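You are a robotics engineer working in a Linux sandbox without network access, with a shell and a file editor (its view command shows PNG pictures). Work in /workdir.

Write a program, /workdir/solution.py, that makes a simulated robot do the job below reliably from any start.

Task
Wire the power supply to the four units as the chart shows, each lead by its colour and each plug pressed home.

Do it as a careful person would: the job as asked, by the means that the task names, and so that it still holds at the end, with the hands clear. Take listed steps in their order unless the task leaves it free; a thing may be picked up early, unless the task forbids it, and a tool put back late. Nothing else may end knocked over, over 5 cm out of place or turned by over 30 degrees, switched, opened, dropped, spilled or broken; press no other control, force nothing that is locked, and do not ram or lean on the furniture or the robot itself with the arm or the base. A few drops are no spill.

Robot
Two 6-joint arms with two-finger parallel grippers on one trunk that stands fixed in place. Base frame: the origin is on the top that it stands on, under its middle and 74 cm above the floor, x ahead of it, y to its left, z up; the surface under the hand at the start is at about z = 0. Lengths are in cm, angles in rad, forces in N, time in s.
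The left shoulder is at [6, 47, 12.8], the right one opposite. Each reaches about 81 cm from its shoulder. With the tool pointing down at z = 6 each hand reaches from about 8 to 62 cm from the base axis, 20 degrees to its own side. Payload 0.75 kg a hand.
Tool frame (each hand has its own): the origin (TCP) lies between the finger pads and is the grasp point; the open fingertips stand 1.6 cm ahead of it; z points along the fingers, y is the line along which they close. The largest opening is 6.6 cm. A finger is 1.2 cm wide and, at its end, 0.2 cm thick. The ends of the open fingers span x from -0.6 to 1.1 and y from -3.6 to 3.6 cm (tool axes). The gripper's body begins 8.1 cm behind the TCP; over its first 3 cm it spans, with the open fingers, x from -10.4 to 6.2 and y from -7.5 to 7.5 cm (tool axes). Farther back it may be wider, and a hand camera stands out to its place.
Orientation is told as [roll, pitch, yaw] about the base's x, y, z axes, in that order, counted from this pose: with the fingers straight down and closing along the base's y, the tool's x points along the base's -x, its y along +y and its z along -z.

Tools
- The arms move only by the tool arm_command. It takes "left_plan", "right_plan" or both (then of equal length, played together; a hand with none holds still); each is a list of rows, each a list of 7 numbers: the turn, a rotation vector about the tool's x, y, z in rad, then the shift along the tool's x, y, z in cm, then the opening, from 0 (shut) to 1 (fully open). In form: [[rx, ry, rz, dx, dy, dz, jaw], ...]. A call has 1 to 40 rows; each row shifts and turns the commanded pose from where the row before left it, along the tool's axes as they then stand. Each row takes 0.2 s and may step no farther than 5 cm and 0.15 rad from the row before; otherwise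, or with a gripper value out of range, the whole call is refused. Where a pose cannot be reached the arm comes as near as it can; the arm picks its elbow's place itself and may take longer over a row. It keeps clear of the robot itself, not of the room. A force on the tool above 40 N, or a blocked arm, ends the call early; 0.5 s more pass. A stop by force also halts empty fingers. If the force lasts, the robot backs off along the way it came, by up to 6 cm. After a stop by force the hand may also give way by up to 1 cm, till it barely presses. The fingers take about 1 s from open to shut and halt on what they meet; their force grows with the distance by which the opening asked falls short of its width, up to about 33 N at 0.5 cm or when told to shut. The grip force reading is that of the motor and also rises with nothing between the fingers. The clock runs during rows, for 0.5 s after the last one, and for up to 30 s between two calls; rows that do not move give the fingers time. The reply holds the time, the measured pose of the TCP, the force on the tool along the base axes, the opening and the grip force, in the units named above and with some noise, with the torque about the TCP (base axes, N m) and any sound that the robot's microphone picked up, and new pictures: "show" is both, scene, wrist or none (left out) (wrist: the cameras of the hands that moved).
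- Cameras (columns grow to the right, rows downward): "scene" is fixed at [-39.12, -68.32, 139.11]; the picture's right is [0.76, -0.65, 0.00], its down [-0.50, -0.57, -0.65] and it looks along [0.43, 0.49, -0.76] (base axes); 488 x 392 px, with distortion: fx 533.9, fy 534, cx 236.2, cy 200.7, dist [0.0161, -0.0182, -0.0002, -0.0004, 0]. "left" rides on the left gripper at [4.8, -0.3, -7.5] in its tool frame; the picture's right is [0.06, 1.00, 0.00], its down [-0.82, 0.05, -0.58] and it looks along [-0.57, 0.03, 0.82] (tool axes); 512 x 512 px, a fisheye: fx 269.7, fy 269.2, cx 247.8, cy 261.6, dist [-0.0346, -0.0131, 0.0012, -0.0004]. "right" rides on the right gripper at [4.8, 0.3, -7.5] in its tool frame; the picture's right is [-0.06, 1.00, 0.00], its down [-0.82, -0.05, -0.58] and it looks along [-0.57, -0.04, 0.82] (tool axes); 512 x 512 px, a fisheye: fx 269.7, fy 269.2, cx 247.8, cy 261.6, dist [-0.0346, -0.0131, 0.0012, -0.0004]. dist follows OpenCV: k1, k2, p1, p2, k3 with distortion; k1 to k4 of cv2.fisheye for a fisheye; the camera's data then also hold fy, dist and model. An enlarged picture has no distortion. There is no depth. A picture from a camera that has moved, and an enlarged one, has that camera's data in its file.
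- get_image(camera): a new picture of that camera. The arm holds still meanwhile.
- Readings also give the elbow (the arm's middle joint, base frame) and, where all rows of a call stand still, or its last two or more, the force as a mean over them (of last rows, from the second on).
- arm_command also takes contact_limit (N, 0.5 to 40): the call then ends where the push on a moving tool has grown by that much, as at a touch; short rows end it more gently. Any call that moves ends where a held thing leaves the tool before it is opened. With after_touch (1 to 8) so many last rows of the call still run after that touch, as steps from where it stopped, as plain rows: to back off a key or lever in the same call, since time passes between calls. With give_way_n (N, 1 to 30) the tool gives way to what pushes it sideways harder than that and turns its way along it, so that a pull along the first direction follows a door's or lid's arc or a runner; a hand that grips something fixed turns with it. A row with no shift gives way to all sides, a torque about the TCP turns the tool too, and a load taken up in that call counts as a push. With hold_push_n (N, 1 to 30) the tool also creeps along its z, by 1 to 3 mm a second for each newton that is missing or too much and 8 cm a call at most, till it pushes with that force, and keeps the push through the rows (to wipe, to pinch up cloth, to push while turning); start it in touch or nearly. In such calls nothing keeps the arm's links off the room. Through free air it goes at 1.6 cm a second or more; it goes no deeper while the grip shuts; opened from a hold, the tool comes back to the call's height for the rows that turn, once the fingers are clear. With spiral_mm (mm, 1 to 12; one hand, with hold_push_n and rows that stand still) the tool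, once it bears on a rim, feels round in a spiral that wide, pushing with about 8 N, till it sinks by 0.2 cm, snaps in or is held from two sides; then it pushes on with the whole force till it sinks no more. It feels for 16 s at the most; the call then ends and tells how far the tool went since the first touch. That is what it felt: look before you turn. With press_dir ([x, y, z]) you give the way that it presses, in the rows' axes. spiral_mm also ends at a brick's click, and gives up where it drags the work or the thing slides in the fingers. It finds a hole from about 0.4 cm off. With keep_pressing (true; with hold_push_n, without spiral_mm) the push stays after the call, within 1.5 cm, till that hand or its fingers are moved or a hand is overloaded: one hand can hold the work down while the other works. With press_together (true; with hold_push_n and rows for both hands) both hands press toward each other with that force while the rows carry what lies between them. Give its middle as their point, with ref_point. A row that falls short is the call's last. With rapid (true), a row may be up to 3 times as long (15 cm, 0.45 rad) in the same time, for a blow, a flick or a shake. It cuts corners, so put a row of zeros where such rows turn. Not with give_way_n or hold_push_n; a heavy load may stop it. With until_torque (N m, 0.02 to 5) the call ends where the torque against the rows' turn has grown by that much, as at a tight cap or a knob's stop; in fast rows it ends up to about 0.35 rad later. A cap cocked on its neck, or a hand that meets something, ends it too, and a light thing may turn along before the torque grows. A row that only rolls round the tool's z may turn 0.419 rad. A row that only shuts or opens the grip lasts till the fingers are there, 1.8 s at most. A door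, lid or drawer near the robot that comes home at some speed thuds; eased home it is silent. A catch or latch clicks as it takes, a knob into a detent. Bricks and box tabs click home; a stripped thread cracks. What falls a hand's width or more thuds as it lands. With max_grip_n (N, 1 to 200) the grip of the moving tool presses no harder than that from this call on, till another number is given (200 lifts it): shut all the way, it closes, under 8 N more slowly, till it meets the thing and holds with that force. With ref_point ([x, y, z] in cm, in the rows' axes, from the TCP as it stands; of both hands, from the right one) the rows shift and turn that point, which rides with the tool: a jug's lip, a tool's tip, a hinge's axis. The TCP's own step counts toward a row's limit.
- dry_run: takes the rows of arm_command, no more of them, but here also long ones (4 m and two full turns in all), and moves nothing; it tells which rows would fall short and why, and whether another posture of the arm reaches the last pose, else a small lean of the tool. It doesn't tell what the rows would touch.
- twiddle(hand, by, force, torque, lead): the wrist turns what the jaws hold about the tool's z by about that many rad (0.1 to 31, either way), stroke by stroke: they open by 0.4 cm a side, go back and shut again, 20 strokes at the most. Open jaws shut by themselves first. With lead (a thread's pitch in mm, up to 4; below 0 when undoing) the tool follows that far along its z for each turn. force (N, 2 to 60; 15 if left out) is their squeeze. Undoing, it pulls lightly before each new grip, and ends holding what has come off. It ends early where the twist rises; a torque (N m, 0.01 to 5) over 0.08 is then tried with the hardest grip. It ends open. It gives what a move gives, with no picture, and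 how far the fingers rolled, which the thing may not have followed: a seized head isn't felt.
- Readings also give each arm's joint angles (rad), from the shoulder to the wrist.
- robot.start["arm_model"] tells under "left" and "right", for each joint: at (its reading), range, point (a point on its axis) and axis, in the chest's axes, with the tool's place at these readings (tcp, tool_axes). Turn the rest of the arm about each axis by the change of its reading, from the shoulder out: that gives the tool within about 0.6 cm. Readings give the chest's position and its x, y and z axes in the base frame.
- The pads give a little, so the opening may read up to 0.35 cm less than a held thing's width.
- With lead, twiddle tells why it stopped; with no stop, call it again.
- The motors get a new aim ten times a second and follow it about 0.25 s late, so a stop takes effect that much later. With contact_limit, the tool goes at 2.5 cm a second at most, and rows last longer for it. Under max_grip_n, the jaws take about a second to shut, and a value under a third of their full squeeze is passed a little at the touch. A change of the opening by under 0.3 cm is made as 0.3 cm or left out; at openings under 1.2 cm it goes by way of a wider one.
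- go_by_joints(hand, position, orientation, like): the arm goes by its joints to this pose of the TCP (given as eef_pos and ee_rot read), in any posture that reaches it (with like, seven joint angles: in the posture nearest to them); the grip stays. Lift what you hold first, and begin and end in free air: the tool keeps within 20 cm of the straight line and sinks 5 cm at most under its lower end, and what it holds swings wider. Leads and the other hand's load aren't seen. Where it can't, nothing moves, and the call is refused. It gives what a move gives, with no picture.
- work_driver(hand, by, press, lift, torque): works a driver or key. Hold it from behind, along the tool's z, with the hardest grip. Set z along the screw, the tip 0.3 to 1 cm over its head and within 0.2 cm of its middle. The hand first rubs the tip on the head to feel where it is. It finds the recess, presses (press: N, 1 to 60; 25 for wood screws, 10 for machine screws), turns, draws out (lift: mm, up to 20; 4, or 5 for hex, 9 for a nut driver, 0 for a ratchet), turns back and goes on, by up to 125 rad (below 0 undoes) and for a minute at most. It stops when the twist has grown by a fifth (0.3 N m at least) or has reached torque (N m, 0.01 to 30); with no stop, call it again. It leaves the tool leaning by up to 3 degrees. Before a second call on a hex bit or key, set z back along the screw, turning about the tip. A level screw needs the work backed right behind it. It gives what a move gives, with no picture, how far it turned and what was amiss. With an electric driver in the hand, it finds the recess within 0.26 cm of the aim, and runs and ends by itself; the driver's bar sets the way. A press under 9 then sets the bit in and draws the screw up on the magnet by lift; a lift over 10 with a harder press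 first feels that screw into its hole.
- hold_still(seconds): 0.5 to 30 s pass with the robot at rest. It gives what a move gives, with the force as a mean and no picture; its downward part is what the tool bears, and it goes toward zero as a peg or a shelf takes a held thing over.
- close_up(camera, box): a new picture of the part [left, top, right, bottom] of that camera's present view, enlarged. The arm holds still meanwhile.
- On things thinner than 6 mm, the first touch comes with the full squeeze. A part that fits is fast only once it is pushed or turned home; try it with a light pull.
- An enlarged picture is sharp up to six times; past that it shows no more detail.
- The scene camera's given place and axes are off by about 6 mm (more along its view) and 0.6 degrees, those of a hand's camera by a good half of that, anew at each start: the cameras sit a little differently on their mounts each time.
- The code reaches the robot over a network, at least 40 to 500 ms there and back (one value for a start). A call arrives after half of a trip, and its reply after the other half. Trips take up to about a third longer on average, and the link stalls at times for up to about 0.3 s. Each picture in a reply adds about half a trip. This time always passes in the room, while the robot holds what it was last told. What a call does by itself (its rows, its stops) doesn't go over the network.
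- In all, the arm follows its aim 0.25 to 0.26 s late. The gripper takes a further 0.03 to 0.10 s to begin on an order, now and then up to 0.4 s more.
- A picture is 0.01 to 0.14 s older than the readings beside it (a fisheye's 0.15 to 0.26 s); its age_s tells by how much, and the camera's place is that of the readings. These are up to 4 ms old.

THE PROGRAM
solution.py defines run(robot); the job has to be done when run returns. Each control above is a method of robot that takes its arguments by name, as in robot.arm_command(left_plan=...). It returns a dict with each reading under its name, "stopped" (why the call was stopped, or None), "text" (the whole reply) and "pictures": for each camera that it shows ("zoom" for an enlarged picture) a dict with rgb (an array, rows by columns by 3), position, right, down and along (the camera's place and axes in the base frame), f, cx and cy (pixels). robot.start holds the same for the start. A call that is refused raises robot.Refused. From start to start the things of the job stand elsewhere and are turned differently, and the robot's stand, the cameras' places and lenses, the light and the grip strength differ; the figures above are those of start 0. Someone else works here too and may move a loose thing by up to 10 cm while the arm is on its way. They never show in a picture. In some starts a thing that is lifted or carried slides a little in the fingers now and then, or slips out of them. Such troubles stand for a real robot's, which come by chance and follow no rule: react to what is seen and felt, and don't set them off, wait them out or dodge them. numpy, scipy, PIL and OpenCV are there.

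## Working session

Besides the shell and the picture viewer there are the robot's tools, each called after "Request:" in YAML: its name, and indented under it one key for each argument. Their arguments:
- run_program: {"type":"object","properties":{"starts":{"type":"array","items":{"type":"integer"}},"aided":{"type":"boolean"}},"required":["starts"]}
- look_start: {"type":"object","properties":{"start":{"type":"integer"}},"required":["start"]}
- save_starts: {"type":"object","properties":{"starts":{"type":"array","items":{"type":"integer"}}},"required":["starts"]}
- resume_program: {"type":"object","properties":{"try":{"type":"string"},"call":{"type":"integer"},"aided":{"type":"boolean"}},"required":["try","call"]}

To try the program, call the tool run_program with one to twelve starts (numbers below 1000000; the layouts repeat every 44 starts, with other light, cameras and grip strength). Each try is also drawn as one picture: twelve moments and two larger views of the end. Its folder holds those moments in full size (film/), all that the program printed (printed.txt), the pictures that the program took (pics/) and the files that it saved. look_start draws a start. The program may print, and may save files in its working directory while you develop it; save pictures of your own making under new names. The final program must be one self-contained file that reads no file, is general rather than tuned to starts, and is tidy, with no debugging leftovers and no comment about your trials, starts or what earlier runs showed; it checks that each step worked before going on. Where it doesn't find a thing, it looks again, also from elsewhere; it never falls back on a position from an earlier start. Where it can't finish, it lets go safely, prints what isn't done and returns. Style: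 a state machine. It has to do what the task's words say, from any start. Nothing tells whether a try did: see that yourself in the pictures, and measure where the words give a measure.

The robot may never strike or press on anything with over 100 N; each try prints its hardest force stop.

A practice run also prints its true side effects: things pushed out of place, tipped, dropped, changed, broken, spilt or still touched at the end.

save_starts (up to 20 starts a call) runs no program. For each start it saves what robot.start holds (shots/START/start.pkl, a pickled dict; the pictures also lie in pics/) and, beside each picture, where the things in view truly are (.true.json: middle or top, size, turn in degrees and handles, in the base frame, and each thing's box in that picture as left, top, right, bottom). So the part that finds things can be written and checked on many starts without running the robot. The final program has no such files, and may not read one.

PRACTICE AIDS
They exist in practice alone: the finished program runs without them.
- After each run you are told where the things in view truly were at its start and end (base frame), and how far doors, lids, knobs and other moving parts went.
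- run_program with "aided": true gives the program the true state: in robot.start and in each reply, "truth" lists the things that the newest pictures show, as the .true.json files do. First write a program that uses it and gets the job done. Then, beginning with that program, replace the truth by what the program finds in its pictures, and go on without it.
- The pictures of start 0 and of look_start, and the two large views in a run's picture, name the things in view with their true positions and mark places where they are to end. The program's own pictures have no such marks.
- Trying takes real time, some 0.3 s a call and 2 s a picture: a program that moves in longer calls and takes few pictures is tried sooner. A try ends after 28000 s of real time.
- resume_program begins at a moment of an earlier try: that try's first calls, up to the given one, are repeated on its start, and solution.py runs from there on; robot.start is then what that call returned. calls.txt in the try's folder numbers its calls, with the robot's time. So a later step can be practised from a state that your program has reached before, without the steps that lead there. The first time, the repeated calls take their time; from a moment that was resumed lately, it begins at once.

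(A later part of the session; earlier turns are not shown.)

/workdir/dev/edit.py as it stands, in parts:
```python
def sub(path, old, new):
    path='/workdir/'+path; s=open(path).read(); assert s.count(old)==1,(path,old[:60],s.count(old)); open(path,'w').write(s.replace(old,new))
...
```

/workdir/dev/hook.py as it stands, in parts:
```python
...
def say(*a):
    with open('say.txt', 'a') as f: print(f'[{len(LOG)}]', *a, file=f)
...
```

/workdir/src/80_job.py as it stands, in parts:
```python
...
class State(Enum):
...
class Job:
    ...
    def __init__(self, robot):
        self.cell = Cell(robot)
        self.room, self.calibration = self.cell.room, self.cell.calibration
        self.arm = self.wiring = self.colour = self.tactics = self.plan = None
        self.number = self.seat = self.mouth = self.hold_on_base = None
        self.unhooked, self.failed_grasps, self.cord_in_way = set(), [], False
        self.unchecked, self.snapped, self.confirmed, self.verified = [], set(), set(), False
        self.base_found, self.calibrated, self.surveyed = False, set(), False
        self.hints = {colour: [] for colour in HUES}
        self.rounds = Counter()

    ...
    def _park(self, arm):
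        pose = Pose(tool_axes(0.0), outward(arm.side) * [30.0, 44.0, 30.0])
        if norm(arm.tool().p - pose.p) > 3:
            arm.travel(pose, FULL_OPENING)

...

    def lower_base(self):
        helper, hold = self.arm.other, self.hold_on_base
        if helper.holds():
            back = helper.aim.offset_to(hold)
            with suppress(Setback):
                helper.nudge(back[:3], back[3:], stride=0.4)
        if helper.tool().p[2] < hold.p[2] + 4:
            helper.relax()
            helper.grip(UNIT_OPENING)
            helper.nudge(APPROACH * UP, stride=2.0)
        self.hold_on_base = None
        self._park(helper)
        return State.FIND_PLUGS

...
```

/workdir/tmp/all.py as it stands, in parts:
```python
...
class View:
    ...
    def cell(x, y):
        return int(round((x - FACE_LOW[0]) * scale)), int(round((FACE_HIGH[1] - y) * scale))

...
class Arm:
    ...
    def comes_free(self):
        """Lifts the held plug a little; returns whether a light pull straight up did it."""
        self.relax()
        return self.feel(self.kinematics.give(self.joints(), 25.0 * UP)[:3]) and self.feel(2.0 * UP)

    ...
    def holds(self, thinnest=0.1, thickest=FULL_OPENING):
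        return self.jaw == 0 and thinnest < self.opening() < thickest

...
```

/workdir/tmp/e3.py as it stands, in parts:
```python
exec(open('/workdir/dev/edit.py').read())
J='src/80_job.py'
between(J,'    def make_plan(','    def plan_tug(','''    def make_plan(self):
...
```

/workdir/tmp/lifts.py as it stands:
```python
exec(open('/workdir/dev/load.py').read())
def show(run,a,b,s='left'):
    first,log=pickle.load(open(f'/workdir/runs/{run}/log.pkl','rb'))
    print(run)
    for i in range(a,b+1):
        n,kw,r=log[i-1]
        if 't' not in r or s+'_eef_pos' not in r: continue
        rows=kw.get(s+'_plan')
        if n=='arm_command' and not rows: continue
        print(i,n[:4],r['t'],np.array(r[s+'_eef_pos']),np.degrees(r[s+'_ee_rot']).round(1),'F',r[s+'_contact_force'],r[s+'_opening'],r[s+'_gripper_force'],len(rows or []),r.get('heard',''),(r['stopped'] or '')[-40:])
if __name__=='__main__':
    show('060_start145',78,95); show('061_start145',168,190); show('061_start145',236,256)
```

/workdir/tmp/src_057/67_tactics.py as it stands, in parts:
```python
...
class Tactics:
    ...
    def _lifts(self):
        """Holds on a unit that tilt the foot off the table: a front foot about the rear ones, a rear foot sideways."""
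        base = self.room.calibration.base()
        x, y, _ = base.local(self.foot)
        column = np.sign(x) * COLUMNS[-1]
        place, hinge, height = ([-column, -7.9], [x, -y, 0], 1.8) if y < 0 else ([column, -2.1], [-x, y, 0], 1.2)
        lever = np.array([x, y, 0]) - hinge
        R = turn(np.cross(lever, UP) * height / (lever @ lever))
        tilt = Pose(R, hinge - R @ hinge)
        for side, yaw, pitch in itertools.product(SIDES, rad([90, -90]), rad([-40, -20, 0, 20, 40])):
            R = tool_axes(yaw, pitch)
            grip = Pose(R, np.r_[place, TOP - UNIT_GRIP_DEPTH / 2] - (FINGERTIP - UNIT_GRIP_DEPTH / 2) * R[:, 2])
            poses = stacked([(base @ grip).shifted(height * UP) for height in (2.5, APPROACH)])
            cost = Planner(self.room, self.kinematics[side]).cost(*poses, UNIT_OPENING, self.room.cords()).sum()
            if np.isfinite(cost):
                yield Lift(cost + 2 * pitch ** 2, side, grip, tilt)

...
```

```bash
cd /workdir && for d in runs/*/; do f=$d/say.txt; [ -f $f ] || continue; n=$(grep -c "== raise_base" $f); [ $n -gt 0 ] || continue; echo "$(basename $d) $(grep -E "LIFT|  raised|SETBACK raise_base|base up" $f | sed -E -e 's/.*LIFT (left|right) *(\[.*\])/\n    \1 \2/' -e 's/.*raised/ OK/' -e 's/.*base up \[\(\[[^,]*,[^,]*,([^]]*)\].*/ z\1/' -e 's/.*SETBACK raise_base (.{0,25}).*(held thing left|force|$).*/ FAIL \1/' | tr -s ' ' | tr '\n' ' ' | cut -c1-330)"; done; grep -n "UNIT_GRIP_DEPTH\|^FEET\|^BLOCKS\|^TOP\|UNIT_OPENING =" -A1 src/*.py | head -40
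```

```text
021_start0   right [ 9.9 -8.24 4.94]  OK [ 0.63 -0.04 1.64] [-4.8, -17.4, -18.2] 5.58  z 3.1   left [-9.9 -7.9 5. ]  OK [0.57 0.03 1.74] [-5.2, 2.4, -18.0] 5.58  z 3.2 
021_start13   left [ 9.9 -2.44 4.94]  FAIL the left arm was stopped    left [ 9.9 -2.44 4.94]  FAIL the left arm was stopped    left [ 9.9 -2.44 4.94]  FAIL the left arm was stopped    left [ 9.9 -2.44 4.94]  FAIL the left arm was stopped    left [ 9.9 -2.44 4.94]  FAIL the left arm was stopped    left [ 9.9 -2.44 4.94]  FAIL the left arm w
021_start19   left [-9.9 -7.9 5. ]  OK [0.56 0.03 1.65] [-7.4, 5.7, -17.5] 5.59  z 3.2 
021_start2   left [-9.9 -7.9 5. ]  OK [ 0.55 -0.02 1.74] [-7.4, 6.5, -15.6] 5.59  z 3.2 
021_start5   left [-9.9 -7.9 5. ]  OK [0.53 0.03 1.62] [-5.5, 2.1, -16.0] 5.58  z 3.1 
021_start8   right [ 9.9 -7.9 5. ]  OK [0.6 0.04 1.64] [-7.4, -21.0, -17.0] 5.59  z 3.2 
022_start0   right [ 9.9 -8.24 4.94]  OK [ 0.62 -0.08 1.66] [-6.5, -23.1, -17.3] 5.58  z 3.1 
022_start10   left [-9.9 -7.9 5. ]  OK [0.66 0.09 1.65] [-3.2, 2.4, -22.5] 5.59  z 3.1 
022_start8   right [ 9.9 -7.9 5. ]  OK [0.48 0.05 1.64] [-7.8, -26.5, -16.5] 5.59  z 3.1 
025_start10   left [-9.9 -7.9 5. ]  OK [0.61 0.1 1.63] [-3.1, 2.9, -23.4] 5.59  z 3.2 
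025_start13   left [ 9.9 -2.44 4.94]  FAIL the left arm was stopped    left [ 9.9 -2.44 4.94]  FAIL the left arm was stopped    left [ 9.9 -2.44 4.94]  FAIL the left arm was stopped    left [ 9.9 -2.44 4.94]  FAIL the left arm was stopped    left [ 9.9 -2.44 4.94]  FAIL the left arm was stopped  
025_start7   right [ 9.9 -8.54 4.77]  OK [0.44 0.09 1.72] [-6.3, -19.2, -17.9] 5.6  z 3.2 
027_start13   left [ 9.9 -2.44 4.94]  FAIL the left arm was stopped    left [ 9.9 -2.44 4.94]  FAIL the base does not lift ['   left [ 9.9 -2.44 4.94]  FAIL the base does not lift [' 
027_start17   right [ 9.9 -8.24 4.94]  OK [-0.04 0.49 1.63] [-4.8, -6.2, -24.1] 5.6  z 3.1   left [-9.9 -7.9 5. ]  FAIL the base does not lift [] 
027_start18   left [-9.9 -7.9 5. ]  FAIL the base does not lift []   left [-9.9 -7.9 5. ]  FAIL the base does not lift [] 
027_start19   left [-9.9 -7.9 5. ]  FAIL the base does not lift []   left [-9.9 -7.9 5. ]  FAIL the base does not lift []   left [-9.9 -7.9 5. ]  FAIL the base does not lift []   left [-9.9 -7.9 5. ]  FAIL the base does not lift []   left [-9.9 -7.9 5. ]  FAIL the base does not lift []   left [-9.9 -7.9 5. ]  FAIL the base does not lift [] 
027_start2   left [-9.9 -7.9 5. ]  FAIL the base does not lift []   left [-9.9 -7.9 5. ]  OK [0.82 0.18 1.62] [-1.0, 2.1, -24.9] 5.59  z 3.1 
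027_start5   left [-9.9 -7.9 5. ]  FAIL the base does not lift []   left [-9.9 -7.9 5. ]  FAIL the base does not lift []   left [-9.9 -7.9 5. ]  FAIL the base does not lift []   left [-9.9 -7.9 5. ]  FAIL the base does not lift []   left [-9.9 -7.9 5. ]  FAIL the base does not lift []   left [-9.9 -7.9 5. ]  FAIL the base does not lift [] 
027_start7   right [ 9.9 -8.54 4.77]  OK [0. 0.47 1.68] [-5.0, -23.0, -18.9] 5.6  z 3.1 
027_start8   right [ 9.9 -7.9 5. ]  OK [-0.1 0.44 1.86] [-3.4, -10.2, -21.7] 5.59  z 3.2 
029_start5   left [-9.9 -7.9 5. ]  OK [ 0.93 -0.71 1.71] [-4.3, 4.9, -25.1] 5.62  z 3.0 
030_start13   left [ 9.9 -2.44 4.94]  FAIL the left arm was stopped    left [ 9.9 -2.44 4.94] 
032_start13   left [ 9.9 -2.44 4.94]  FAIL the left arm was stopped    left [ 9.9 -2.74 4.77]  FAIL the left arm was stopped  
036_start13   left [ 9.9 -2.44 4.94]  OK [ 0.55 -0.49 1.03] [0.4, -1.0, -27.7] 5.58  z 2.8 
036_start57   left [ 9.9 -2.44 4.94]  OK [ 0.84 -0.43 0.97] [0.2, -3.1, -25.1] 5.58  z 2.8 
037_start20   left [-9.9 -7.9 5. ]  OK [ 1.08 -0.46 1.72] [-3.2, 5.5, -27.8] 5.58  z 3.1 
037_start23   left [-9.9 -7.9 5. ]  OK [0.53 0.34 2. ] [-4.4, 6.6, -25.8] 5.6  z 3.1 
037_start26   right [ 9.9 -8.24 4.94]  OK [0.36 0.9 3.04] [-0.9, 5.2, -25.3] 5.6  z 3.2 
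037_start27   right [ 9.9 -8.24 4.94]  OK [0.05 1.14 2.68] [-0.7, 0.1, -26.1] 5.59  z 3.2 
037_start29   right [ 9.9 -8.24 4.94]  OK [0.08 0.66 2.54] [-5.3, -2.1, -25.1] 5.62  z 3.2 
038_start44   right [ 9.9 -8.24 4.94]  OK [0.67 0.11 1.35] [-3.6, -5.8, -23.0] 5.58  z 3.2 
038_start49   left [-9.9 -7.9 5. ]  OK [ 0.95 -0.54 1.79] [-5.7, 3.8, -25.4] 5.59  z 3.1 
038_start63   left [-9.9 -7.9 5. ]  OK [ 1.01 -0.63 1.93] [-2.9, 2.8, -24.1] 5.59  z 3.1 
038_start70   right [ 9.9 -8.24 4.94]  OK [0.21 0.71 2.51] [-3.8, -1.2, -25.4] 5.6  z 3.2 
044_start107   left [-9.9 -7.9 5. ]  OK [ 1.13 -0.56 1.99] [-4.7, 5.3, -24.5] 5.6  z 3.1 
044_start114   right [ 9.9 -8.24 4.94]  OK [0.32 0.74 2.69] [-2.4, 5.1, -23.1] 5.59  z 3.1 
044_start46   left [-9.9 -7.9 5. ]  OK [0.67 0.32 1.79] [-3.6, 5.1, -25.2] 5.59  z 3.1 
044_start52   right [ 9.9 -7.9 5. ]  OK [0.32 0.63 1.39] [0.1, 2.6, -21.5] 5.58  z 3.2 
044_start54   left [-9.9 -7.9 5. ]  OK [0.92 0.15 1.78] [-4.7, 5.4, -25.4] 5.59  z 3.1 
044_start61   right [ 9.9 -8.24 4.94]  OK [-0.05 1.17 2.49] [-4.2, 3.1, -23.4] 5.6  z 3.1   left [-9.9 -7.9 5. ]  OK [0.71 0.02 1.77] [-4.1, 3.2, -26.5] 5.6  z 3.1 
044_start62   left [-9.9 -7.9 5. ]  OK [0.25 0.16 2. ] [-5.6, 5.9, -26.4] 5.6  z 3.1 
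044_start71   right [ 9.9 -8.24 4.94]  OK [0.19 0.88 2.26] [-0.7, 3.6, -23.0] 5.59  z 3.2 
047_start64   left [-9.9 -7.9 5. ]  OK [ 0.9 -0.13 2.02] [-3.7, 5.5, -25.9] 5.6  z 3.3 
047_start67   left [-9.9 -7.9 5. ]  OK [0.63 0.27 2.22] [-3.9, 5.0, -26.0] 5.6  z 3.1 
047_start69   left [-9.9 -7.9 5. ]  OK [ 0.6 -0.62 1.87] [-3.5, 4.3, -24.8] 5.59  z 2.9 
047_start73   right [ 9.9 -8.24 4.94]  OK [-0.26 1.74 2.91] [-3.4, -4.7, -23.8] 5.61  z 3.2 
047_start88   right [ 9.9 -8.24 4.94]  OK [0.54 0.41 2.02] [-3.5, -1.4, -26.6] 5.59  z 3.2 
047_start93   left [-9.9 -7.9 5. ]  OK [ 1.02 -0.56 2.02] [-5.5, 5.0, -25.8] 5.58  z 3.2 
050_start101   left [ 9.9 -2.44 4.94]  OK [ 0.7 -0.52 1.01] [-0.4, -0.5, -25.5] 5.6  z 2.8 
050_start151   left [-9.9 -7.9 5. ]  OK [ 1.12 -0.4 1.88] [-5.4, 5.9, -25.1] 5.59  z 3.2 
050_start93   left [-9.9 -7.9 5. ]  OK [ 1.06 -0.54 1.81] [-5.7, 5.4, -24.1] 5.58  z 3.0 
050_start95   right [ 9.9 -8.54 4.77]  FAIL the right arm was stopped 
050_start96   right [ 9.9 -7.9 5. ]  OK [0.26 0.66 1.59] [-2.7, -5.1, -23.0] 5.59  z 3.2 
055_start105   right [ 9.9 -8.24 4.94]  OK [-0.28 1.18 2.53] [-3.5, -2.8, -24.0] 5.61  z 3.1   left [-9.9 -7.9 5. ]  OK [0.91 0.22 1.98] [-3.8, 6.7, -26.8] 5.58  z 3.0 
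055_start106   left [-9.9 -7.9 5. ]  OK [0.33 0.05 2. ] [-4.6, 5.8, -28.0] 5.6  z 3.2 
055_start108   left [-9.9 -7.9 5. ]  OK [ 1.14 -0.2 2.06] [-4.5, 6.4, -25.1] 5.59  z 3.2 
055_start113   left [-9.9 -7.9 5. ]  OK [ 0.67 -0.87 1.93] [-6.5, 4.8, -26.1] 5.59  z 3.1 
055_start115   right [ 9.9 -8.24 4.94]  OK [-0.22 1.4 2.02] [-2.3, 2.1, -21.9] 5.59  z 3.2 
055_start158   right [ 9.9 -8.24 4.94]  OK [0.64 0.82 3.27] [-2.1, 11.7, -24.2] 5.59  z 3.4 
055_start90   left [-9.9 -7.9 5. ]  OK [0.78 0.05 2.06] [-3.3, 5.5, -24.7] 5.59  z 3.2 
055_start98   left [-9.9 -7.9 5. ]  OK [0.93 0.18 1.79] [-4.7, 5.1, -25.5] 5.61  z 3.1 
059_start119   right [ 9.9 -8.24 4.94]  OK [ 1.09 -0.77 1.3 ] [-4.1, 0.2, -21.6] 5.59  z 3.2   left [-9.9 -7.9 5. ]  OK [ 0.13 -0.53 2.23] [-3.8, 5.0, -26.5] 5.59  z 3.1 
059_start149   right [ 9.9 -8.24 4.94]  OK [-0.28 1.34 2.53] [-4.3, -4.3, -25.0] 5.6  z 3.2   left [-9.9 -7.9 5. ]  OK [ 0.78 -0.09 1.9 ] [-3.0, 3.0, -24.0] 5.6  z 2.9 
059_start75   left [-9.9 -7.9 5. ]  OK [ 0.27 -0.42 1.85] [-4.1, 4.4, -26.6] 5.59  z 3.1 
059_start77   left [-9.9 -7.9 5. ]  OK [ 0.52 -0.54 2.05] [-6.1, 5.5, -25.7] 5.59  z 3.2 
059_start78   left [-9.9 -7.9 5. ]  OK [ 1.22 -0.95 1.87] [-4.5, 2.8, -26.4] 5.6  z 3.1 
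059_start79   left [-9.9 -7.9 5. ]  FAIL the left arm was stopped    left [-9.9 -7.9 5. ]  FAIL the left arm was stopped    left [-9.9 -7.9 5. ]  FAIL the left arm was stopped    left [-9.9 -7.9 5. ]  OK [0.33 0.35 1.55] [-3.0, 4.3, -22.5] 5.6  z 3.1 
059_start82   right [ 9.9 -8.54 4.77]  OK [0.68 0.27 2.19] [-1.2, -4.4, -21.8] 5.62  z 3.1 
060_start137   left [-9.9 -7.9 5. ]  OK [ 1.09 -0.64 1.98] [-3.1, 4.6, -26.5] 5.59  z 3.2 
060_start145   left [ 9.9 -2.44 4.94]  OK [ 0.36 -0.52 1.22] [1.3, -3.7, -25.3] 5.6  z 2.8 
061_start145   left [ 9.9 -2.44 4.94]   left [ 9.9 -2.44 4.94]  FAIL the left arm was stopped    left [ 9.9 -2.74 4.77]  FAIL the left arm was stopped  
src/30_base.py:6:TOP = 4.6
src/30_base.py-7-COLUMNS = np.array([-9.9, -3.3, 3.3, 9.9])
--
src/30_base.py:12:BLOCKS = np.array([[(-13.5, 2.5, 0.7), (13.5, 9.0, TOP)], [(-14.2, -9.8, 0.7), (14.2, 9.8, 1.1)]]
src/30_base.py-13-                  + [[(x - 2.7, -8.7, 0.7), (x + 2.7, -1.3, TOP)] for x in COLUMNS])
src/30_base.py:14:FEET, FOOT_RADIUS = np.array([(x, y, 0.0) for x in (-12.5, 12.5) for y in (-8.1, 8.1)]), 0.9
src/30_base.py-15-FACE_LOW, FACE_HIGH = np.array([-15.0, -10.5]), np.array([15.0, 10.5])
--
src/67_tactics.py:14:RELAY_COST, UNIT_OPENING, UNIT_GRIP_DEPTH = 3.0, 6.2, 1.2
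src/67_tactics.py-15-Plan = namedtuple("Plan", "cost side plug grasp socket spot lift overhang", defaults=(None, None, None, 0.0))
--
src/67_tactics.py:241:            grip = Pose(R, np.r_[place, TOP - UNIT_GRIP_DEPTH / 2] - (FINGERTIP - UNIT_GRIP_DEPTH / 2) * R[:, 2])
src/67_tactics.py-242-            poses = stacked([(base @ grip).shifted(height * UP) for height in (2.5, APPROACH)])
```

```bash
cd /workdir && sed -n 1,30p src/30_base.py; sed -n 1,40p src/67_tactics.py; sed -n 1,68p src/50_kinematics.py
```

```text
# ---------------------------------------------------------------- the machine base

# Its own frame: x runs from socket A to socket D, y from the units to the supply, z up from the table.
TOP = 4.6
COLUMNS = np.array([-9.9, -3.3, 3.3, 9.9])
SUPPLY_ROW, UNIT_ROW = 5.5, -3.9
SOCKETS = np.array([(x, y, TOP) for y in (SUPPLY_ROW, UNIT_ROW) for x in COLUMNS])
SOCKET_NAMES = ["A", "B", "C", "D", "PUMP", "BRUSH", "LAMP", "HEATER"]
UNIT_LABEL_HEIGHTS = [1.16, 0.96, 1.18, 0.82]
BLOCKS = np.array([[(-13.5, 2.5, 0.7), (13.5, 9.0, TOP)], [(-14.2, -9.8, 0.7), (14.2, 9.8, 1.1)]]
                  + [[(x - 2.7, -8.7, 0.7), (x + 2.7, -1.3, TOP)] for x in COLUMNS])
FEET, FOOT_RADIUS = np.array([(x, y, 0.0) for x in (-12.5, 12.5) for y in (-8.1, 8.1)]), 0.9
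FACE_LOW, FACE_HIGH = np.array([-15.0, -10.5]), np.array([15.0, 10.5])
FINE, COARSE = 20, 6
LETTER_WIDTHS = dict(zip("ABCDEHLMOPRSTUVWY24 ", (72, 72, 72, 72, 67, 72, 61, 83, 78, 67, 72, 67, 61, 72, 67, 94,
                                                  67, 56, 56, 28)))


def lettering(text, size):
    """Ink cover of text in bold capitals, stretched to fill size = (columns, rows)."""
    font, letters = ImageFont.load_default(100), []
    for letter in text:
        cell = np.zeros((72, LETTER_WIDTHS[letter]), np.uint8)
        if letter != " ":
            sheet = Image.new("L", (160, 160))
            ImageDraw.Draw(sheet).text((20, 10), letter, fill=255, font=font, stroke_width=3)
            left, right = (2, 2) if letter in "ATVWY" else (4, 4) if letter in "COS24" else (7, 4)
            cell[:, left:-right] = sheet.crop(sheet.getbbox()).resize((cell.shape[1] - left - right, 72))


# ---------------------------------------------------------------- planning for a lead

# A plug that is held this high and leans bends its cord to the lower side; the twin hangs free, this far aside.
HANG_HEIGHT, HANG_ASIDE = 31.0, 6.5
# The cord keeps that bend, so the plug comes down to its socket in the plane of its lean. The ways of doing so: the
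# lean, how far from the socket the twin meets the table, and the cost.
DESCENTS = np.array([(rad(50), 24.0, 0.0), (rad(30), 24.0, 0.6), (rad(50), 20.5, 1.2)])
# The cord then draws the twin in to this distance, and swings it by this share toward the hand's cord side.
LANDING_REACH, LANDING_SWING = 17.0, 0.12
# How low the hand can lean over the table, and the grasp's angle that this leaves a plug with.
LOWEST_ANGLE, PIVOT_ANGLE = rad(44), rad(62)
RELAY_COST, UNIT_OPENING, UNIT_GRIP_DEPTH = 3.0, 6.2, 1.2
Plan = namedtuple("Plan", "cost side plug grasp socket spot lift overhang", defaults=(None, None, None, 0.0))
Delivery = namedtuple("Delivery", "cost seat descent twin", defaults=(None, None))
Lift = namedtuple("Lift", "cost side grip tilt")


def awkwardness(angle):
    """Grasps near this angle keep the hand off the cord and give its camera a good view of pin and socket."""
    return ((angle - rad(52)) / rad(14 if angle < rad(52) else 9)) ** 2


def hanging_length(lean):
    """From the middle of a plug that leans so far from upright down to the tip of its hanging twin."""
    return CORD_LENGTH + 2 * PIN_TIP + RELIEF_END * np.cos(lean) - 6 * (1 - np.sin(lean / 2))


def descending(held, home, R, bearings, ways, share):
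    """The tool's axes and places with that share of each descent still to go; R are its axes with the plug at home."""
    leans, reaches = ways[:, :1], ways[:, 1:2]
    R = Rotation.from_rotvec(share * leans * np.cross(UP, level(bearings))).as_matrix() @ R
    end = home.centre + (HOVER + 2.5) * UP
    start = end * [1, 1, 0] + (reaches - HANG_ASIDE) * level(bearings) + hanging_length(leans) * UP
    return R, end + share * (start - end) - R @ held.centre


class Tactics:
    """Decides which arm takes which plug of a lead, and whether to a socket or first to a handier spot."""


# ---------------------------------------------------------------- arm kinematics

JOINTS = [0, 1, 3, 4, 5, 6]
JOINT_YIELD = np.array([15.0, 3.4, 3.4, 13.0, 11.0, 100.0]) * 1e-5  # rad per N cm
JOINT_FRICTION = np.array([15.0, 200.0, 165.0, 5.0, 15.0, 0.0])  # N cm


class Kinematics:
    """Six joints: waist, shoulder, elbow and a wrist whose three axes meet."""

    def __init__(self, model, chest):
        self.at = np.array(model["at"])[JOINTS]
        self.low, self.high = np.array(model["range"])[JOINTS].T
        self.points = chest(np.array(model["point"])[JOINTS])
        self.axes = unit(np.array(model["axis"])[JOINTS] @ chest.R.T)
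        self.tool = chest @ Pose(Rotation.from_matrix(np.array(model["tool_axes"]).T).as_matrix(), model["tcp"])
        self.shoulder, elbow, wrist = self.points[[1, 2, 4]]
        self.upper, self.fore = norm(elbow - self.shoulder), norm(wrist - elbow)
        self.hand = norm(self.tool.p - wrist)
        self.sense = np.sign(self.axes[0, 2])
        self.zero = np.zeros(6)
        self.zero = wrapped(self.at - self.solve(self.tool.R, self.tool.p)[0])

    def forward(self, q):
        """The tool's pose, and the joints' points and axes."""
        chain, points, axes = Pose(), [], []
        for angle, point, axis in zip(q - self.at, self.points, self.axes):
            points.append(chain(point))
            axes.append(chain.R @ axis)
            R = turn(axis * angle)
            chain = chain @ Pose(R, point - R @ point)
        return chain @ self.tool, np.array(points), np.array(axes)

    def _jacobian(self, q):
        tool, points, axes = self.forward(q)
        return np.c_[np.cross(axes, tool.p - points), axes].T

    def give(self, q, force):
        """The shift and turn by which the commanded pose has to lead the tool for it to press with that force."""
        jacobian = self._jacobian(q)
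        return jacobian @ (JOINT_YIELD * (force @ jacobian[:3]))

    def drag(self, q, way):
        """The force that the joints' friction shows as while the tool moves that way."""
        return JOINT_FRICTION @ np.abs(np.linalg.pinv(self._jacobian(q))[:, :3] @ way)

    def solve(self, R, p):
        """Joint angles, elbow, wrist and the reach to spare for tool poses (any number at once)."""
        z = R[..., 2]
        wrist = p - self.hand * z
        d = wrist - self.shoulder
        heading, span = np.arctan2(d[..., 1], d[..., 0]), norm(d, axis=-1)
        rise = np.arcsin(d[..., 2] / span) + np.arccos(
            np.clip((self.upper ** 2 + span ** 2 - self.fore ** 2) / (2 * self.upper * span), -1, 1))
        out = level(heading)
        side = np.cross(UP, out)
        elbow = self.shoulder + self.upper * (np.cos(rise)[..., None] * out + np.sin(rise)[..., None] * UP)
        fore = unit(wrist - elbow)
        dip = np.arctan2(-fore[..., 2], np.sum(fore * out, axis=-1))
        hinge = unit(np.cross(fore, z))
        roll = np.arctan2(np.sum(np.cross(side, hinge) * fore, axis=-1), np.sum(side * hinge, axis=-1))
        y = R[..., 1]
        spin = np.arctan2(np.sum(np.cross(hinge, y) * z, axis=-1), np.sum(hinge * y, axis=-1))
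        q = np.stack([self.sense * heading, -rise, dip + rise, self.sense * roll, angle_between(fore, z),
                      self.sense * spin], axis=-1)
        return wrapped(q + self.zero), elbow, wrist, self.upper + self.fore - span
```

```bash
cd /workdir && python - <<'EOF'
exec(open('dev/edit.py').read())
sub('src/80_job.py', '''    def lower_base(self):
        helper, hold''', '''    def lower_base(self):
        """Sets the base down; if the lead is still in hand, it has not come free and the base is raised anew."""
        helper, hold''')
sub('src/80_job.py', '''        self.hold_on_base = None
        self._park(helper)
''', '''        self.hold_on_base = None
        if self.arm.held is not None:
            return State.RAISE_BASE
        self._park(helper)
''')
sub('src/80_job.py', '''            if arm.holds() and self.rounds["rescues"] < 3 and self.plan.lift is None and not self.cell.heard["pop"] \\
                    and arm.comes_free():
''', '''            keeping = arm.holds() and self.rounds["rescues"] < 3 and not self.cell.heard["pop"]
            if keeping and self.hold_on_base is not None:
                return State.LOWER_BASE
            if keeping and self.plan.lift is None and arm.comes_free():
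''')
sub('src/67_tactics.py', '([column, -2.1], [-x, y, 0], 1.2)', '([column, -2.1], [-x, y, 0], 1.0)')
EOF
./build.sh "STOP['seated']=1"; python - <<'EOF'
import sys; sys.argv=['x']
src=open('/workdir/tmp/lifts.py').read().replace("if __name__=='__main__':","if 0:")
exec(src)
import re
L=[l for l in open('/workdir/runs/059_start79/say.txt') if 'SETBACK raise_base' in l or '  raised' in l]
for l in L:
    n=int(re.match(r'\[(\d+)',l)[1]); show('059_start79',n-9,n)
EOF
dev/span.sh 061_start147 1 180 150 | grep -E "look|held|pecked" | tail -32
```

```text
059_start79
82 arm_ 162.1 [29.21 22.63  5.18] [ 1.5 -3.1 -3.9] F [-5.4, 4.3, -14.6] 5.6 22.7 4  
83 arm_ 163.0 [29.21 22.64  5.24] [ 1.6 -3.1 -3.9] F [-5.8, 5.4, -16.2] 5.6 22.8 1  
84 arm_ 163.9 [29.25 22.64  5.29] [ 1.7 -3.  -3.9] F [-2.0, 0.7, -20.8] 5.6 23.1 1  
85 arm_ 164.8 [29.36 22.73  5.34] [ 1.8 -3.  -4.1] F [-3.5, 3.5, -23.0] 5.6 22.5 1  
86 arm_ 165.8 [29.43 22.72  5.47] [ 1.9 -2.9 -4.1] F [-5.1, 5.1, -23.4] 5.6 23.1 1  
87 arm_ 166.7 [29.54 22.78  5.54] [ 2.  -2.9 -4.3] F [-0.4, -0.8, -23.3] 5.6 23.1 1  
88 arm_ 167.7 [29.59 22.8   5.69] [ 2.2 -2.8 -4.3] F [-3.2, 3.8, -25.2] 5.6 22.7 1  
89 arm_ 168.6 [29.82 22.8   5.88] [ 2.1 -2.9 -4.6] F [-4.2, 5.3, -25.3] 5.6 22.4 1  
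90 arm_ 169.6 [29.92 22.77  6.07] [ 1.9 -3.  -4.5] F [-4.8, 3.8, -25.8] 5.6 23.0 1  
91 arm_ 171.5 [31.15 21.66  8.48] [-1.3 -6.7 -4.2] F [-1.0, 1.2, -0.4] 0.0 16.3 1  e commanded pose is now the measured one
059_start79
145 arm_ 240.9 [29.72 22.62  5.3 ] [ 1.5 -2.9 -4.4] F [-5.6, 5.0, -20.1] 5.6 22.8 2  
146 arm_ 241.8 [29.75 22.65  5.38] [ 1.6 -2.9 -4.5] F [-5.2, 4.5, -20.3] 5.6 23.4 1  
147 arm_ 242.7 [29.79 22.68  5.45] [ 1.8 -2.8 -4.5] F [-2.1, 3.4, -24.7] 5.6 22.9 1  
148 arm_ 243.7 [29.82 22.69  5.48] [ 1.8 -2.8 -4.6] F [-1.9, 1.3, -23.6] 5.6 23.2 1  
149 arm_ 244.6 [29.85 22.69  5.56] [ 1.8 -2.9 -4.5] F [-1.2, 0.6, -24.5] 5.6 23.1 1  
150 arm_ 245.5 [30.02 22.74  5.77] [ 1.9 -2.8 -4.7] F [-4.5, 5.6, -25.3] 5.6 22.8 1  
151 arm_ 246.4 [30.17 22.75  6.08] [ 1.7 -3.2 -4.6] F [-1.8, 2.4, -23.0] 5.6 23.1 1  
152 arm_ 247.4 [30.42 22.68  6.44] [ 1.6 -3.6 -4.7] F [-3.4, 2.7, -25.0] 5.6 22.5 1  
153 arm_ 248.3 [30.52 22.69  6.75] [ 1.7 -3.5 -4.6] F [-4.5, 4.3, -24.6] 5.6 22.8 1  
154 arm_ 250.0 [31.76 21.58  8.99] [-1.8 -6.7 -4. ] F [1.2, -1.6, 2.5] 0.0 18.1 1  e commanded pose is now the measured one
059_start79
198 arm_ 311.7 [29.99 22.49  5.19] [ 1.7 -2.9 -4.2] F [-2.7, 2.4, -11.1] 5.6 23.6 4  
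199 arm_ 312.6 [29.99 22.5   5.19] [ 1.7 -2.9 -4.2] F [-2.4, 2.6, -15.2] 5.6 23.1 1  
200 arm_ 313.5 [29.99 22.5   5.19] [ 1.7 -2.9 -4.2] F [-2.5, 3.2, -20.6] 5.6 23.1 1  
201 arm_ 314.4 [30.   22.5   5.19] [ 1.7 -2.9 -4.2] F [-0.7, 0.1, -21.4] 5.6 22.7 1  
202 arm_ 315.4 [30.01 22.51  5.21] [ 1.8 -2.9 -4.3] F [-0.2, -1.2, -25.3] 5.6 22.7 1  
203 arm_ 316.3 [30.08 22.52  5.35] [ 1.8 -3.  -4.3] F [-2.5, 2.6, -25.1] 5.6 22.9 1  
204 arm_ 317.2 [30.32 22.49  5.85] [ 1.5 -3.6 -4.6] F [-1.0, 1.2, -22.4] 5.6 23.3 1  
205 arm_ 318.2 [30.39 22.51  6.15] [ 1.5 -3.6 -4.5] F [-3.0, 3.4, -26.4] 5.6 23.4 1  
206 arm_ 319.1 [30.52 22.53  6.38] [ 1.6 -3.5 -4.6] F [-5.9, 5.6, -25.0] 5.6 22.7 1  
207 arm_ 321.0 [31.66 21.34  8.76] [-1.5 -6.7 -4.2] F [1.2, -2.2, 0.4] 0.0 18.2 1  e commanded pose is now the measured one
059_start79
252 arm_ 383.2 [30.23 22.41  5.27] [ 1.6 -2.9 -4.5] F [-4.9, 5.0, -21.0] 5.6 23.0 2  
253 arm_ 384.1 [30.29 22.43  5.44] [ 1.8 -2.9 -4.5] F [-7.1, 7.8, -20.3] 5.6 22.8 1  
254 arm_ 385.0 [30.3  22.43  5.45] [ 1.8 -2.9 -4.5] F [-3.1, 1.9, -22.1] 5.6 22.8 1  
255 arm_ 385.9 [30.38 22.44  5.53] [ 2.  -2.8 -4.6] F [-0.4, 0.0, -23.1] 5.6 23.2 1  
256 arm_ 386.9 [30.47 22.5   5.7 ] [ 2.1 -2.6 -4.7] F [-1.6, 2.7, -25.2] 5.6 23.0 1  
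257 arm_ 387.9 [30.5  22.49  5.84] [ 2.1 -2.7 -4.7] F [-1.4, 1.5, -26.1] 5.6 23.8 1  
258 arm_ 388.7 [30.56 22.49  6.05] [ 2.  -2.9 -4.7] F [-2.0, 1.5, -25.7] 5.6 22.7 1  
259 arm_ 389.7 [30.7  22.53  6.35] [ 1.9 -2.9 -4.7] F [-1.7, 3.4, -25.9] 5.6 22.9 1  
260 arm_ 390.6 [30.9  22.54  6.73] [ 2.  -2.9 -4.8] F [-2.9, 4.3, -25.1] 5.6 23.7 1  
261 arm_ 391.6 [31.12 22.51  7.03] [ 2.  -2.9 -4.9] F [-3.0, 4.3, -22.5] 5.6 22.8 1  
[13] look right marks 20 tool [28.94 3.33 16.49] resid [ 0. 0. -0.]
[17] look left marks 19 tool [30.36 16.72 16.04] resid [-0.02 -0. 0.06]
[20] look left marks 26 tool [31.7 17.56 13.57] resid [-0.01 -0.02 -0.01]
[23] look left marks 22 tool [34.48 16.77 16.84] resid [-0. -0. -0.]
[26] look left marks 12 tool [37.43 8.87 27.96] resid [ 0.01 0.01 -0.06]
[29] look left marks 9 tool [41.96 6.27 25.93] resid [ 0.08 0.04 -0.08]
[33] look right marks 23 tool [ 25.39 -26.19 20.31] resid [ 0.11 -0.07 0.02]
[36] look right marks 13 tool [ 22.75 -11.56 23.76] resid [-0.03 0.01 0.09]
[40] look left marks 4 tool [25.8 39.55 22.75] resid [-0.05 0.1 -0.02]
[43] look left marks 16 tool [29.94 25.34 20.13] resid [-0.12 0.01 -0. ]
[46] look left marks 0 tool [39.39 33.84 11.83] resid [-0. -0. -0.]
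[49] look left marks 0 tool [37.77 42.56 13.51] resid [ 0. -0. -0.]
[52] look left marks 13 tool [32.81 32.14 13.67] resid [-0.09 0.07 0.01]
[55] look left marks 10 tool [30.02 23.97 11.65] resid [-0.1 -0.06 0.03]
[59] look right marks 27 tool [ 30.95 -12.94 14.48] resid [-0.01 -0.04 0. ]
[62] look right marks 8 tool [24.67 -6.61 12.81] resid [ 0. -0. -0.]
[65] look right marks 0 tool [ 18.03 -12.6 14.1 ] resid [ 0. -0. 0.]
[68] look right marks 13 tool [ 19.37 -21.93 12.72] resid [0.06 0.04 0.08]
[72] look left marks 6 tool [32.03 31.57 14.19] resid [-0.01 0.01 -0.14]
[75] look left marks 26 tool [39.46 34.33 11.65] resid [-0.07 0.08 -0.16]
[95] look left marks 8 tool [31.32 1.42 10.84] resid [-0.02 -0. -0.04]
[96] held [0.05 0.01 1.42] ax[0.83 0. 0.56] s0.97 change 0.08 world [30.45 0.7 9.97] ax[ 0.02 0.01 -1. ] s0.97 tip [ 0.14 -0.12 3.09] TRUE [29.9, 0.7,
[99] look left marks 8 tool [31.29 1.57 9.17] resid [-0.01 0.01 -0.02]
[100] held [0.05 0.01 1.4 ] ax[0.83 0. 0.56] s0.97 change 0.02 world [30.43 0.83 8.34] ax[-0. -0. -1.] s0.97 tip [ 0.06 -0.05 1.46] TRUE [29.9, 0.9, 8
[106] pecked 0.39
[118] look left marks 7 tool [20.66 6.28 12.64] resid [-0.01 -0.03 0.02]
[121] look left marks 13 tool [13.06 8.85 13.06] resid [ 0.01 -0.06 0.04]
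[157] look left marks 14 tool [40.49 7.58 10.74] resid [ 0.01 0. -0.05]
[158] held [0.03 0. 1.38] ax[ 0.8 -0. 0.6] s0.97 change 0.06 world [40.12 6.57 9.86] ax[ 0. 0.02 -1. ] s0.97 tip [-0.19 0. 3.07] TRUE [29.9, 0.9, 6.0]
[161] look left marks 15 tool [40.84 7.41 9.47] resid [-0.01 -0.01 -0.02]
[162] held [0.04 0. 1.38] ax[0.8 0. 0.6] s0.97 change 0.01 world [40.48 6.38 8.62] ax[ 0.01 -0.01 -1. ] s0.97 tip [ 0.18 -0.26 1.8 ] TRUE [29.9, 0.9, 
[169] pecked 0.43
```

```bash
cd /workdir && python - <<'EOF'
exec(open('dev/edit.py').read())
sub('src/67_tactics.py', '([column, -2.1], [-x, y, 0], 1.0)', '([column, -2.1], [-x, y, 0], 1.2)')
EOF
./build.sh "STOP['seated']=1" "STOP['calls']=330" "
_lean = Arm.lean
def lean(a, more, offset):
    _lean(a, more, offset)
    if more < 0 and a.opening() > 5:
        a.cell.robot.get_image(camera='scene'); say('    heave', a.tool().p, a.force(), [(t['centre'], t['yaw'], t['tilt']) for t in a.cell.robot.things('machine base')])
Arm.lean = lean
"
```

```text
(no output)
```

Request:
run_program:
  starts: [145,79,95,13]
  aided: true

```text
start 145: the program ran to its end; ended at 584 s after 346 calls; force stops 0; side effects: rack yellow c is still touched; picture: runs/062_start145/film.png
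truly, at the start (base frame, cm): red lead middle [41.5, -7.6, 0.3]; red plug middle [32.6, -9.6, 0.7], turned 116.0 degrees; red plug middle [34.4, -13.4, 0.7], turned 116.0 degrees; blue lead middle [51.9, 36.5, 0.3]; blue plug middle [42.8, 36.2, 0.7], turned 106.0 degrees; blue plug middle [43.9, 32.1, 0.7], turned 106.0 degrees; yellow lead middle [37.9, 25.7, 0.3]; yellow plug middle [32.3, 33.0, 0.7], turned 51.0 degrees; yellow plug middle [29.7, 29.7, 0.7], turned 51.0 degrees; green lead middle [38.5, -26.4, 0.3]; green plug middle [30.8, -21.4, 0.7], turned 70.0 degrees; green plug middle [29.3, -25.3, 0.7], turned 70.0 degrees; machine base middle [38.7, 7.4, 2.3], turned -96.0 degrees; wiring chart middle [62.5, -1.1, 13.3], turned -100.0 degrees; new temperature probe middle [32.4, -37.6, 2.8], turned -96.0 degrees; probe holder middle [32.4, -37.6, 1.2], turned -96.0 degrees
truly, at the end (base frame, cm): red lead middle [40.9, -8.1, 0.3]; red plug middle [33.3, -12.4, 0.7], turned 135.0 degrees; red plug middle [34.9, -15.1, 0.7], turned 127.0 degrees; blue lead middle [51.9, 36.5, 0.3]; blue plug middle [43.9, 32.1, 0.7], turned 106.0 degrees; yellow lead middle [37.9, 26.0, 1.3]; yellow plug middle [32.2, 33.1, 3.9], turned 51.0 degrees; yellow plug middle [29.6, 29.6, 0.7], turned 51.0 degrees; green lead middle [38.5, -26.4, 0.3]; green plug middle [30.8, -21.4, 0.7], turned 70.0 degrees; green plug middle [29.3, -25.3, 0.7], turned 70.0 degrees; machine base middle [39.6, 6.7, 2.3], turned -92.0 degrees; new temperature probe middle [32.4, -37.6, 2.8], turned -96.0 degrees; head cover middle [28.3, -57.5, 6.7], turned -96.0 degrees; probe holder middle [32.4, -37.6, 1.2], turned -96.0 degrees; steamer head leaflet middle [59.9, -61.2, 13.3],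 turned -96.0 degrees
PICK: the fingers did not close on the red plug alone
PICK: the red plug keeps moving away
RELAY: the right arm has no free way
RELAY: the right arm has no free way
RAISE_BASE: the left arm was stopped

start 79: the program ran to its end; ended at 287 s after 187 calls; force stops 0; side effects: none; picture: runs/062_start79/film.png
truly, at the start (base frame, cm): red lead middle [27.8, 1.4, 0.3]; red plug middle [18.8, 2.5, 0.7], turned 96.0 degrees; red plug middle [19.2, -1.7, 0.7], turned 96.0 degrees; blue lead middle [29.1, 37.2, 0.4]; blue plug middle [21.7, 41.8, 0.7], turned 63.0 degrees; blue plug middle [19.8, 38.1, 0.7], turned 63.0 degrees; yellow lead middle [37.0, 36.1, 0.3]; yellow plug middle [28.2, 38.4, 0.7], turned 89.0 degrees; yellow plug middle [28.1, 34.2, 0.7], turned 89.0 degrees; green lead middle [45.0, -18.0, 0.3]; green plug middle [36.5, -18.7, 0.7], turned 99.0 degrees; green plug middle [37.1, -22.8, 0.7], turned 99.0 degrees; machine base middle [37.1, 13.1, 2.3], turned -90.0 degrees; wiring chart middle [60.9, 2.9, 13.3], turned -94.0 degrees; new temperature probe middle [35.4, -32.4, 2.8], turned -90.0 degrees; probe holder middle [35.4, -32.4, 1.2], turned -90.0 degrees
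truly, at the end (base frame, cm): red lead middle [25.0, 9.9, 4.6]; red plug middle [33.1, 9.6, 6.0], turned -150.0 degrees; red plug middle [14.8, 17.3, 0.7], turned 48.0 degrees; blue lead middle [29.1, 37.2, 0.4]; blue plug middle [21.7, 41.8, 0.7], turned 63.0 degrees; blue plug middle [19.8, 38.1, 0.7], turned 63.0 degrees; yellow lead middle [37.0, 36.1, 0.3]; yellow plug middle [28.2, 38.4, 0.7], turned 89.0 degrees; yellow plug middle [28.1, 34.2, 0.7], turned 89.0 degrees; green lead middle [45.0, -18.0, 0.3]; green plug middle [36.5, -18.7, 0.7], turned 99.0 degrees; green plug middle [37.1, -22.8, 0.7], turned 99.0 degrees; machine base middle [37.4, 12.8, 2.3], turned -90.0 degrees; wiring chart middle [60.9, 2.9, 13.3], turned -94.0 degrees; probe holder middle [35.4, -32.4, 1.2], turned -90.0 degrees

start 95: the program ran to its end; ended at 267 s after 182 calls; force stops 0; side effects: none; picture: runs/062_start95/film.png
truly, at the start (base frame, cm): red lead middle [43.7, 1.3, 0.3]; red plug middle [35.5, 3.0, 0.7], turned 97.0 degrees; red plug middle [36.0, -1.1, 0.7], turned 97.0 degrees; blue lead middle [41.4, 50.6, 0.3]; blue plug middle [32.8, 53.7, 0.7], turned 83.0 degrees; blue plug middle [32.3, 49.6, 0.7], turned 83.0 degrees; yellow lead middle [21.6, 36.2, 0.3]; yellow plug middle [13.0, 33.7, 0.7], turned 114.0 degrees; yellow plug middle [14.7, 29.9, 0.7], turned 114.0 degrees; green lead middle [35.3, -12.0, 0.3]; green plug middle [26.6, -9.1, 0.7], turned 85.0 degrees; green plug middle [26.2, -13.2, 0.7], turned 85.0 degrees; head cover middle [27.6, -45.7, 6.7], turned -89.0 degrees; steamer head leaflet middle [59.5, -45.2, 13.3], turned -89.0 degrees; new temperature probe middle [29.1, -25.4, 2.8], turned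 -89.0 degrees; probe holder middle [29.1, -25.4, 1.2], turned -89.0 degrees
truly, at the end (base frame, cm): red lead middle [43.7, 1.3, 0.3]; red plug middle [35.5, 3.0, 0.7], turned 97.0 degrees; red plug middle [36.0, -1.1, 0.7], turned 97.0 degrees; blue lead middle [41.4, 50.6, 0.3]; blue plug middle [32.8, 53.7, 0.7], turned 83.0 degrees; blue plug middle [32.3, 49.6, 0.7], turned 83.0 degrees; yellow lead middle [18.6, 6.3, 7.0]; yellow plug middle [12.1, 12.9, 0.9], turned -132.0 degrees; yellow plug middle [25.9, 9.9, 6.0], turned -90.0 degrees; green lead middle [35.3, -12.0, 0.3]; green plug middle [26.6, -9.1, 0.7], turned 85.0 degrees; green plug middle [26.2, -13.2, 0.7], turned 85.0 degrees; machine base middle [29.7, 19.9, 2.3], turned -87.0 degrees; head cover middle [27.6, -45.7, 6.7], turned -89.0 degrees; wiring chart middle [57.1, 11.5, 13.3], turned -90.0 degrees; new temperature probe middle [29.1, -25.4, 2.8], turned -89.0 degrees

start 13: the program ran to its end; ended at 338 s after 256 calls; force stops 0; side effects: none; picture: runs/062_start13/film.png
truly, at the start (base frame, cm): red lead middle [41.5, -7.6, 0.3]; red plug middle [32.6, -9.6, 0.7], turned 116.0 degrees; red plug middle [34.4, -13.4, 0.7], turned 116.0 degrees; blue lead middle [51.9, 36.5, 0.3]; blue plug middle [42.8, 36.2, 0.7], turned 106.0 degrees; blue plug middle [43.9, 32.1, 0.7], turned 106.0 degrees; yellow lead middle [37.9, 25.7, 0.3]; yellow plug middle [32.3, 33.0, 0.7], turned 51.0 degrees; yellow plug middle [29.7, 29.7, 0.7], turned 51.0 degrees; green lead middle [38.5, -26.4, 0.3]; green plug middle [30.8, -21.4, 0.7], turned 70.0 degrees; green plug middle [29.3, -25.3, 0.7], turned 70.0 degrees; machine base middle [38.7, 7.4, 2.3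], turned -96.0 degrees; wiring chart middle [62.5, -1.1, 13.3], turned -100.0 degrees; new temperature probe middle [32.4, -37.6, 2.8], turned -96.0 degrees; probe holder middle [32.4, -37.6, 1.2], turned -96.0 degrees
truly, at the end (base frame, cm): red lead middle [30.0, 10.3, 7.8]; red plug middle [19.0, 9.4, 1.1], turned 94.0 degrees; red plug middle [35.1, 3.6, 6.0], turned -156.0 degrees; blue lead middle [51.9, 36.5, 0.3]; blue plug middle [42.8, 36.2, 0.7], turned 106.0 degrees; blue plug middle [43.9, 32.1, 0.7], turned 106.0 degrees; yellow lead middle [37.9, 25.7, 0.3]; yellow plug middle [32.3, 33.0, 0.7], turned 51.0 degrees; yellow plug middle [29.7, 29.7, 0.7], turned 51.0 degrees; green lead middle [38.5, -26.4, 0.3]; green plug middle [30.8, -21.4, 0.7], turned 70.0 degrees; green plug middle [29.3, -25.3, 0.7], turned 70.0 degrees; machine base middle [39.4, 6.8, 2.3], turned -93.0 degrees; wiring chart middle [62.5, -1.1, 13.3], turned -100.0 degrees; new temperature probe middle [32.4, -37.6, 2.8], turned -96.0 degrees; probe holder middle [32.4, -37.6, 1.2], turned -96.0 degrees
RAISE_BASE: the left arm was stopped
RAISE_BASE: the left arm was stopped
```

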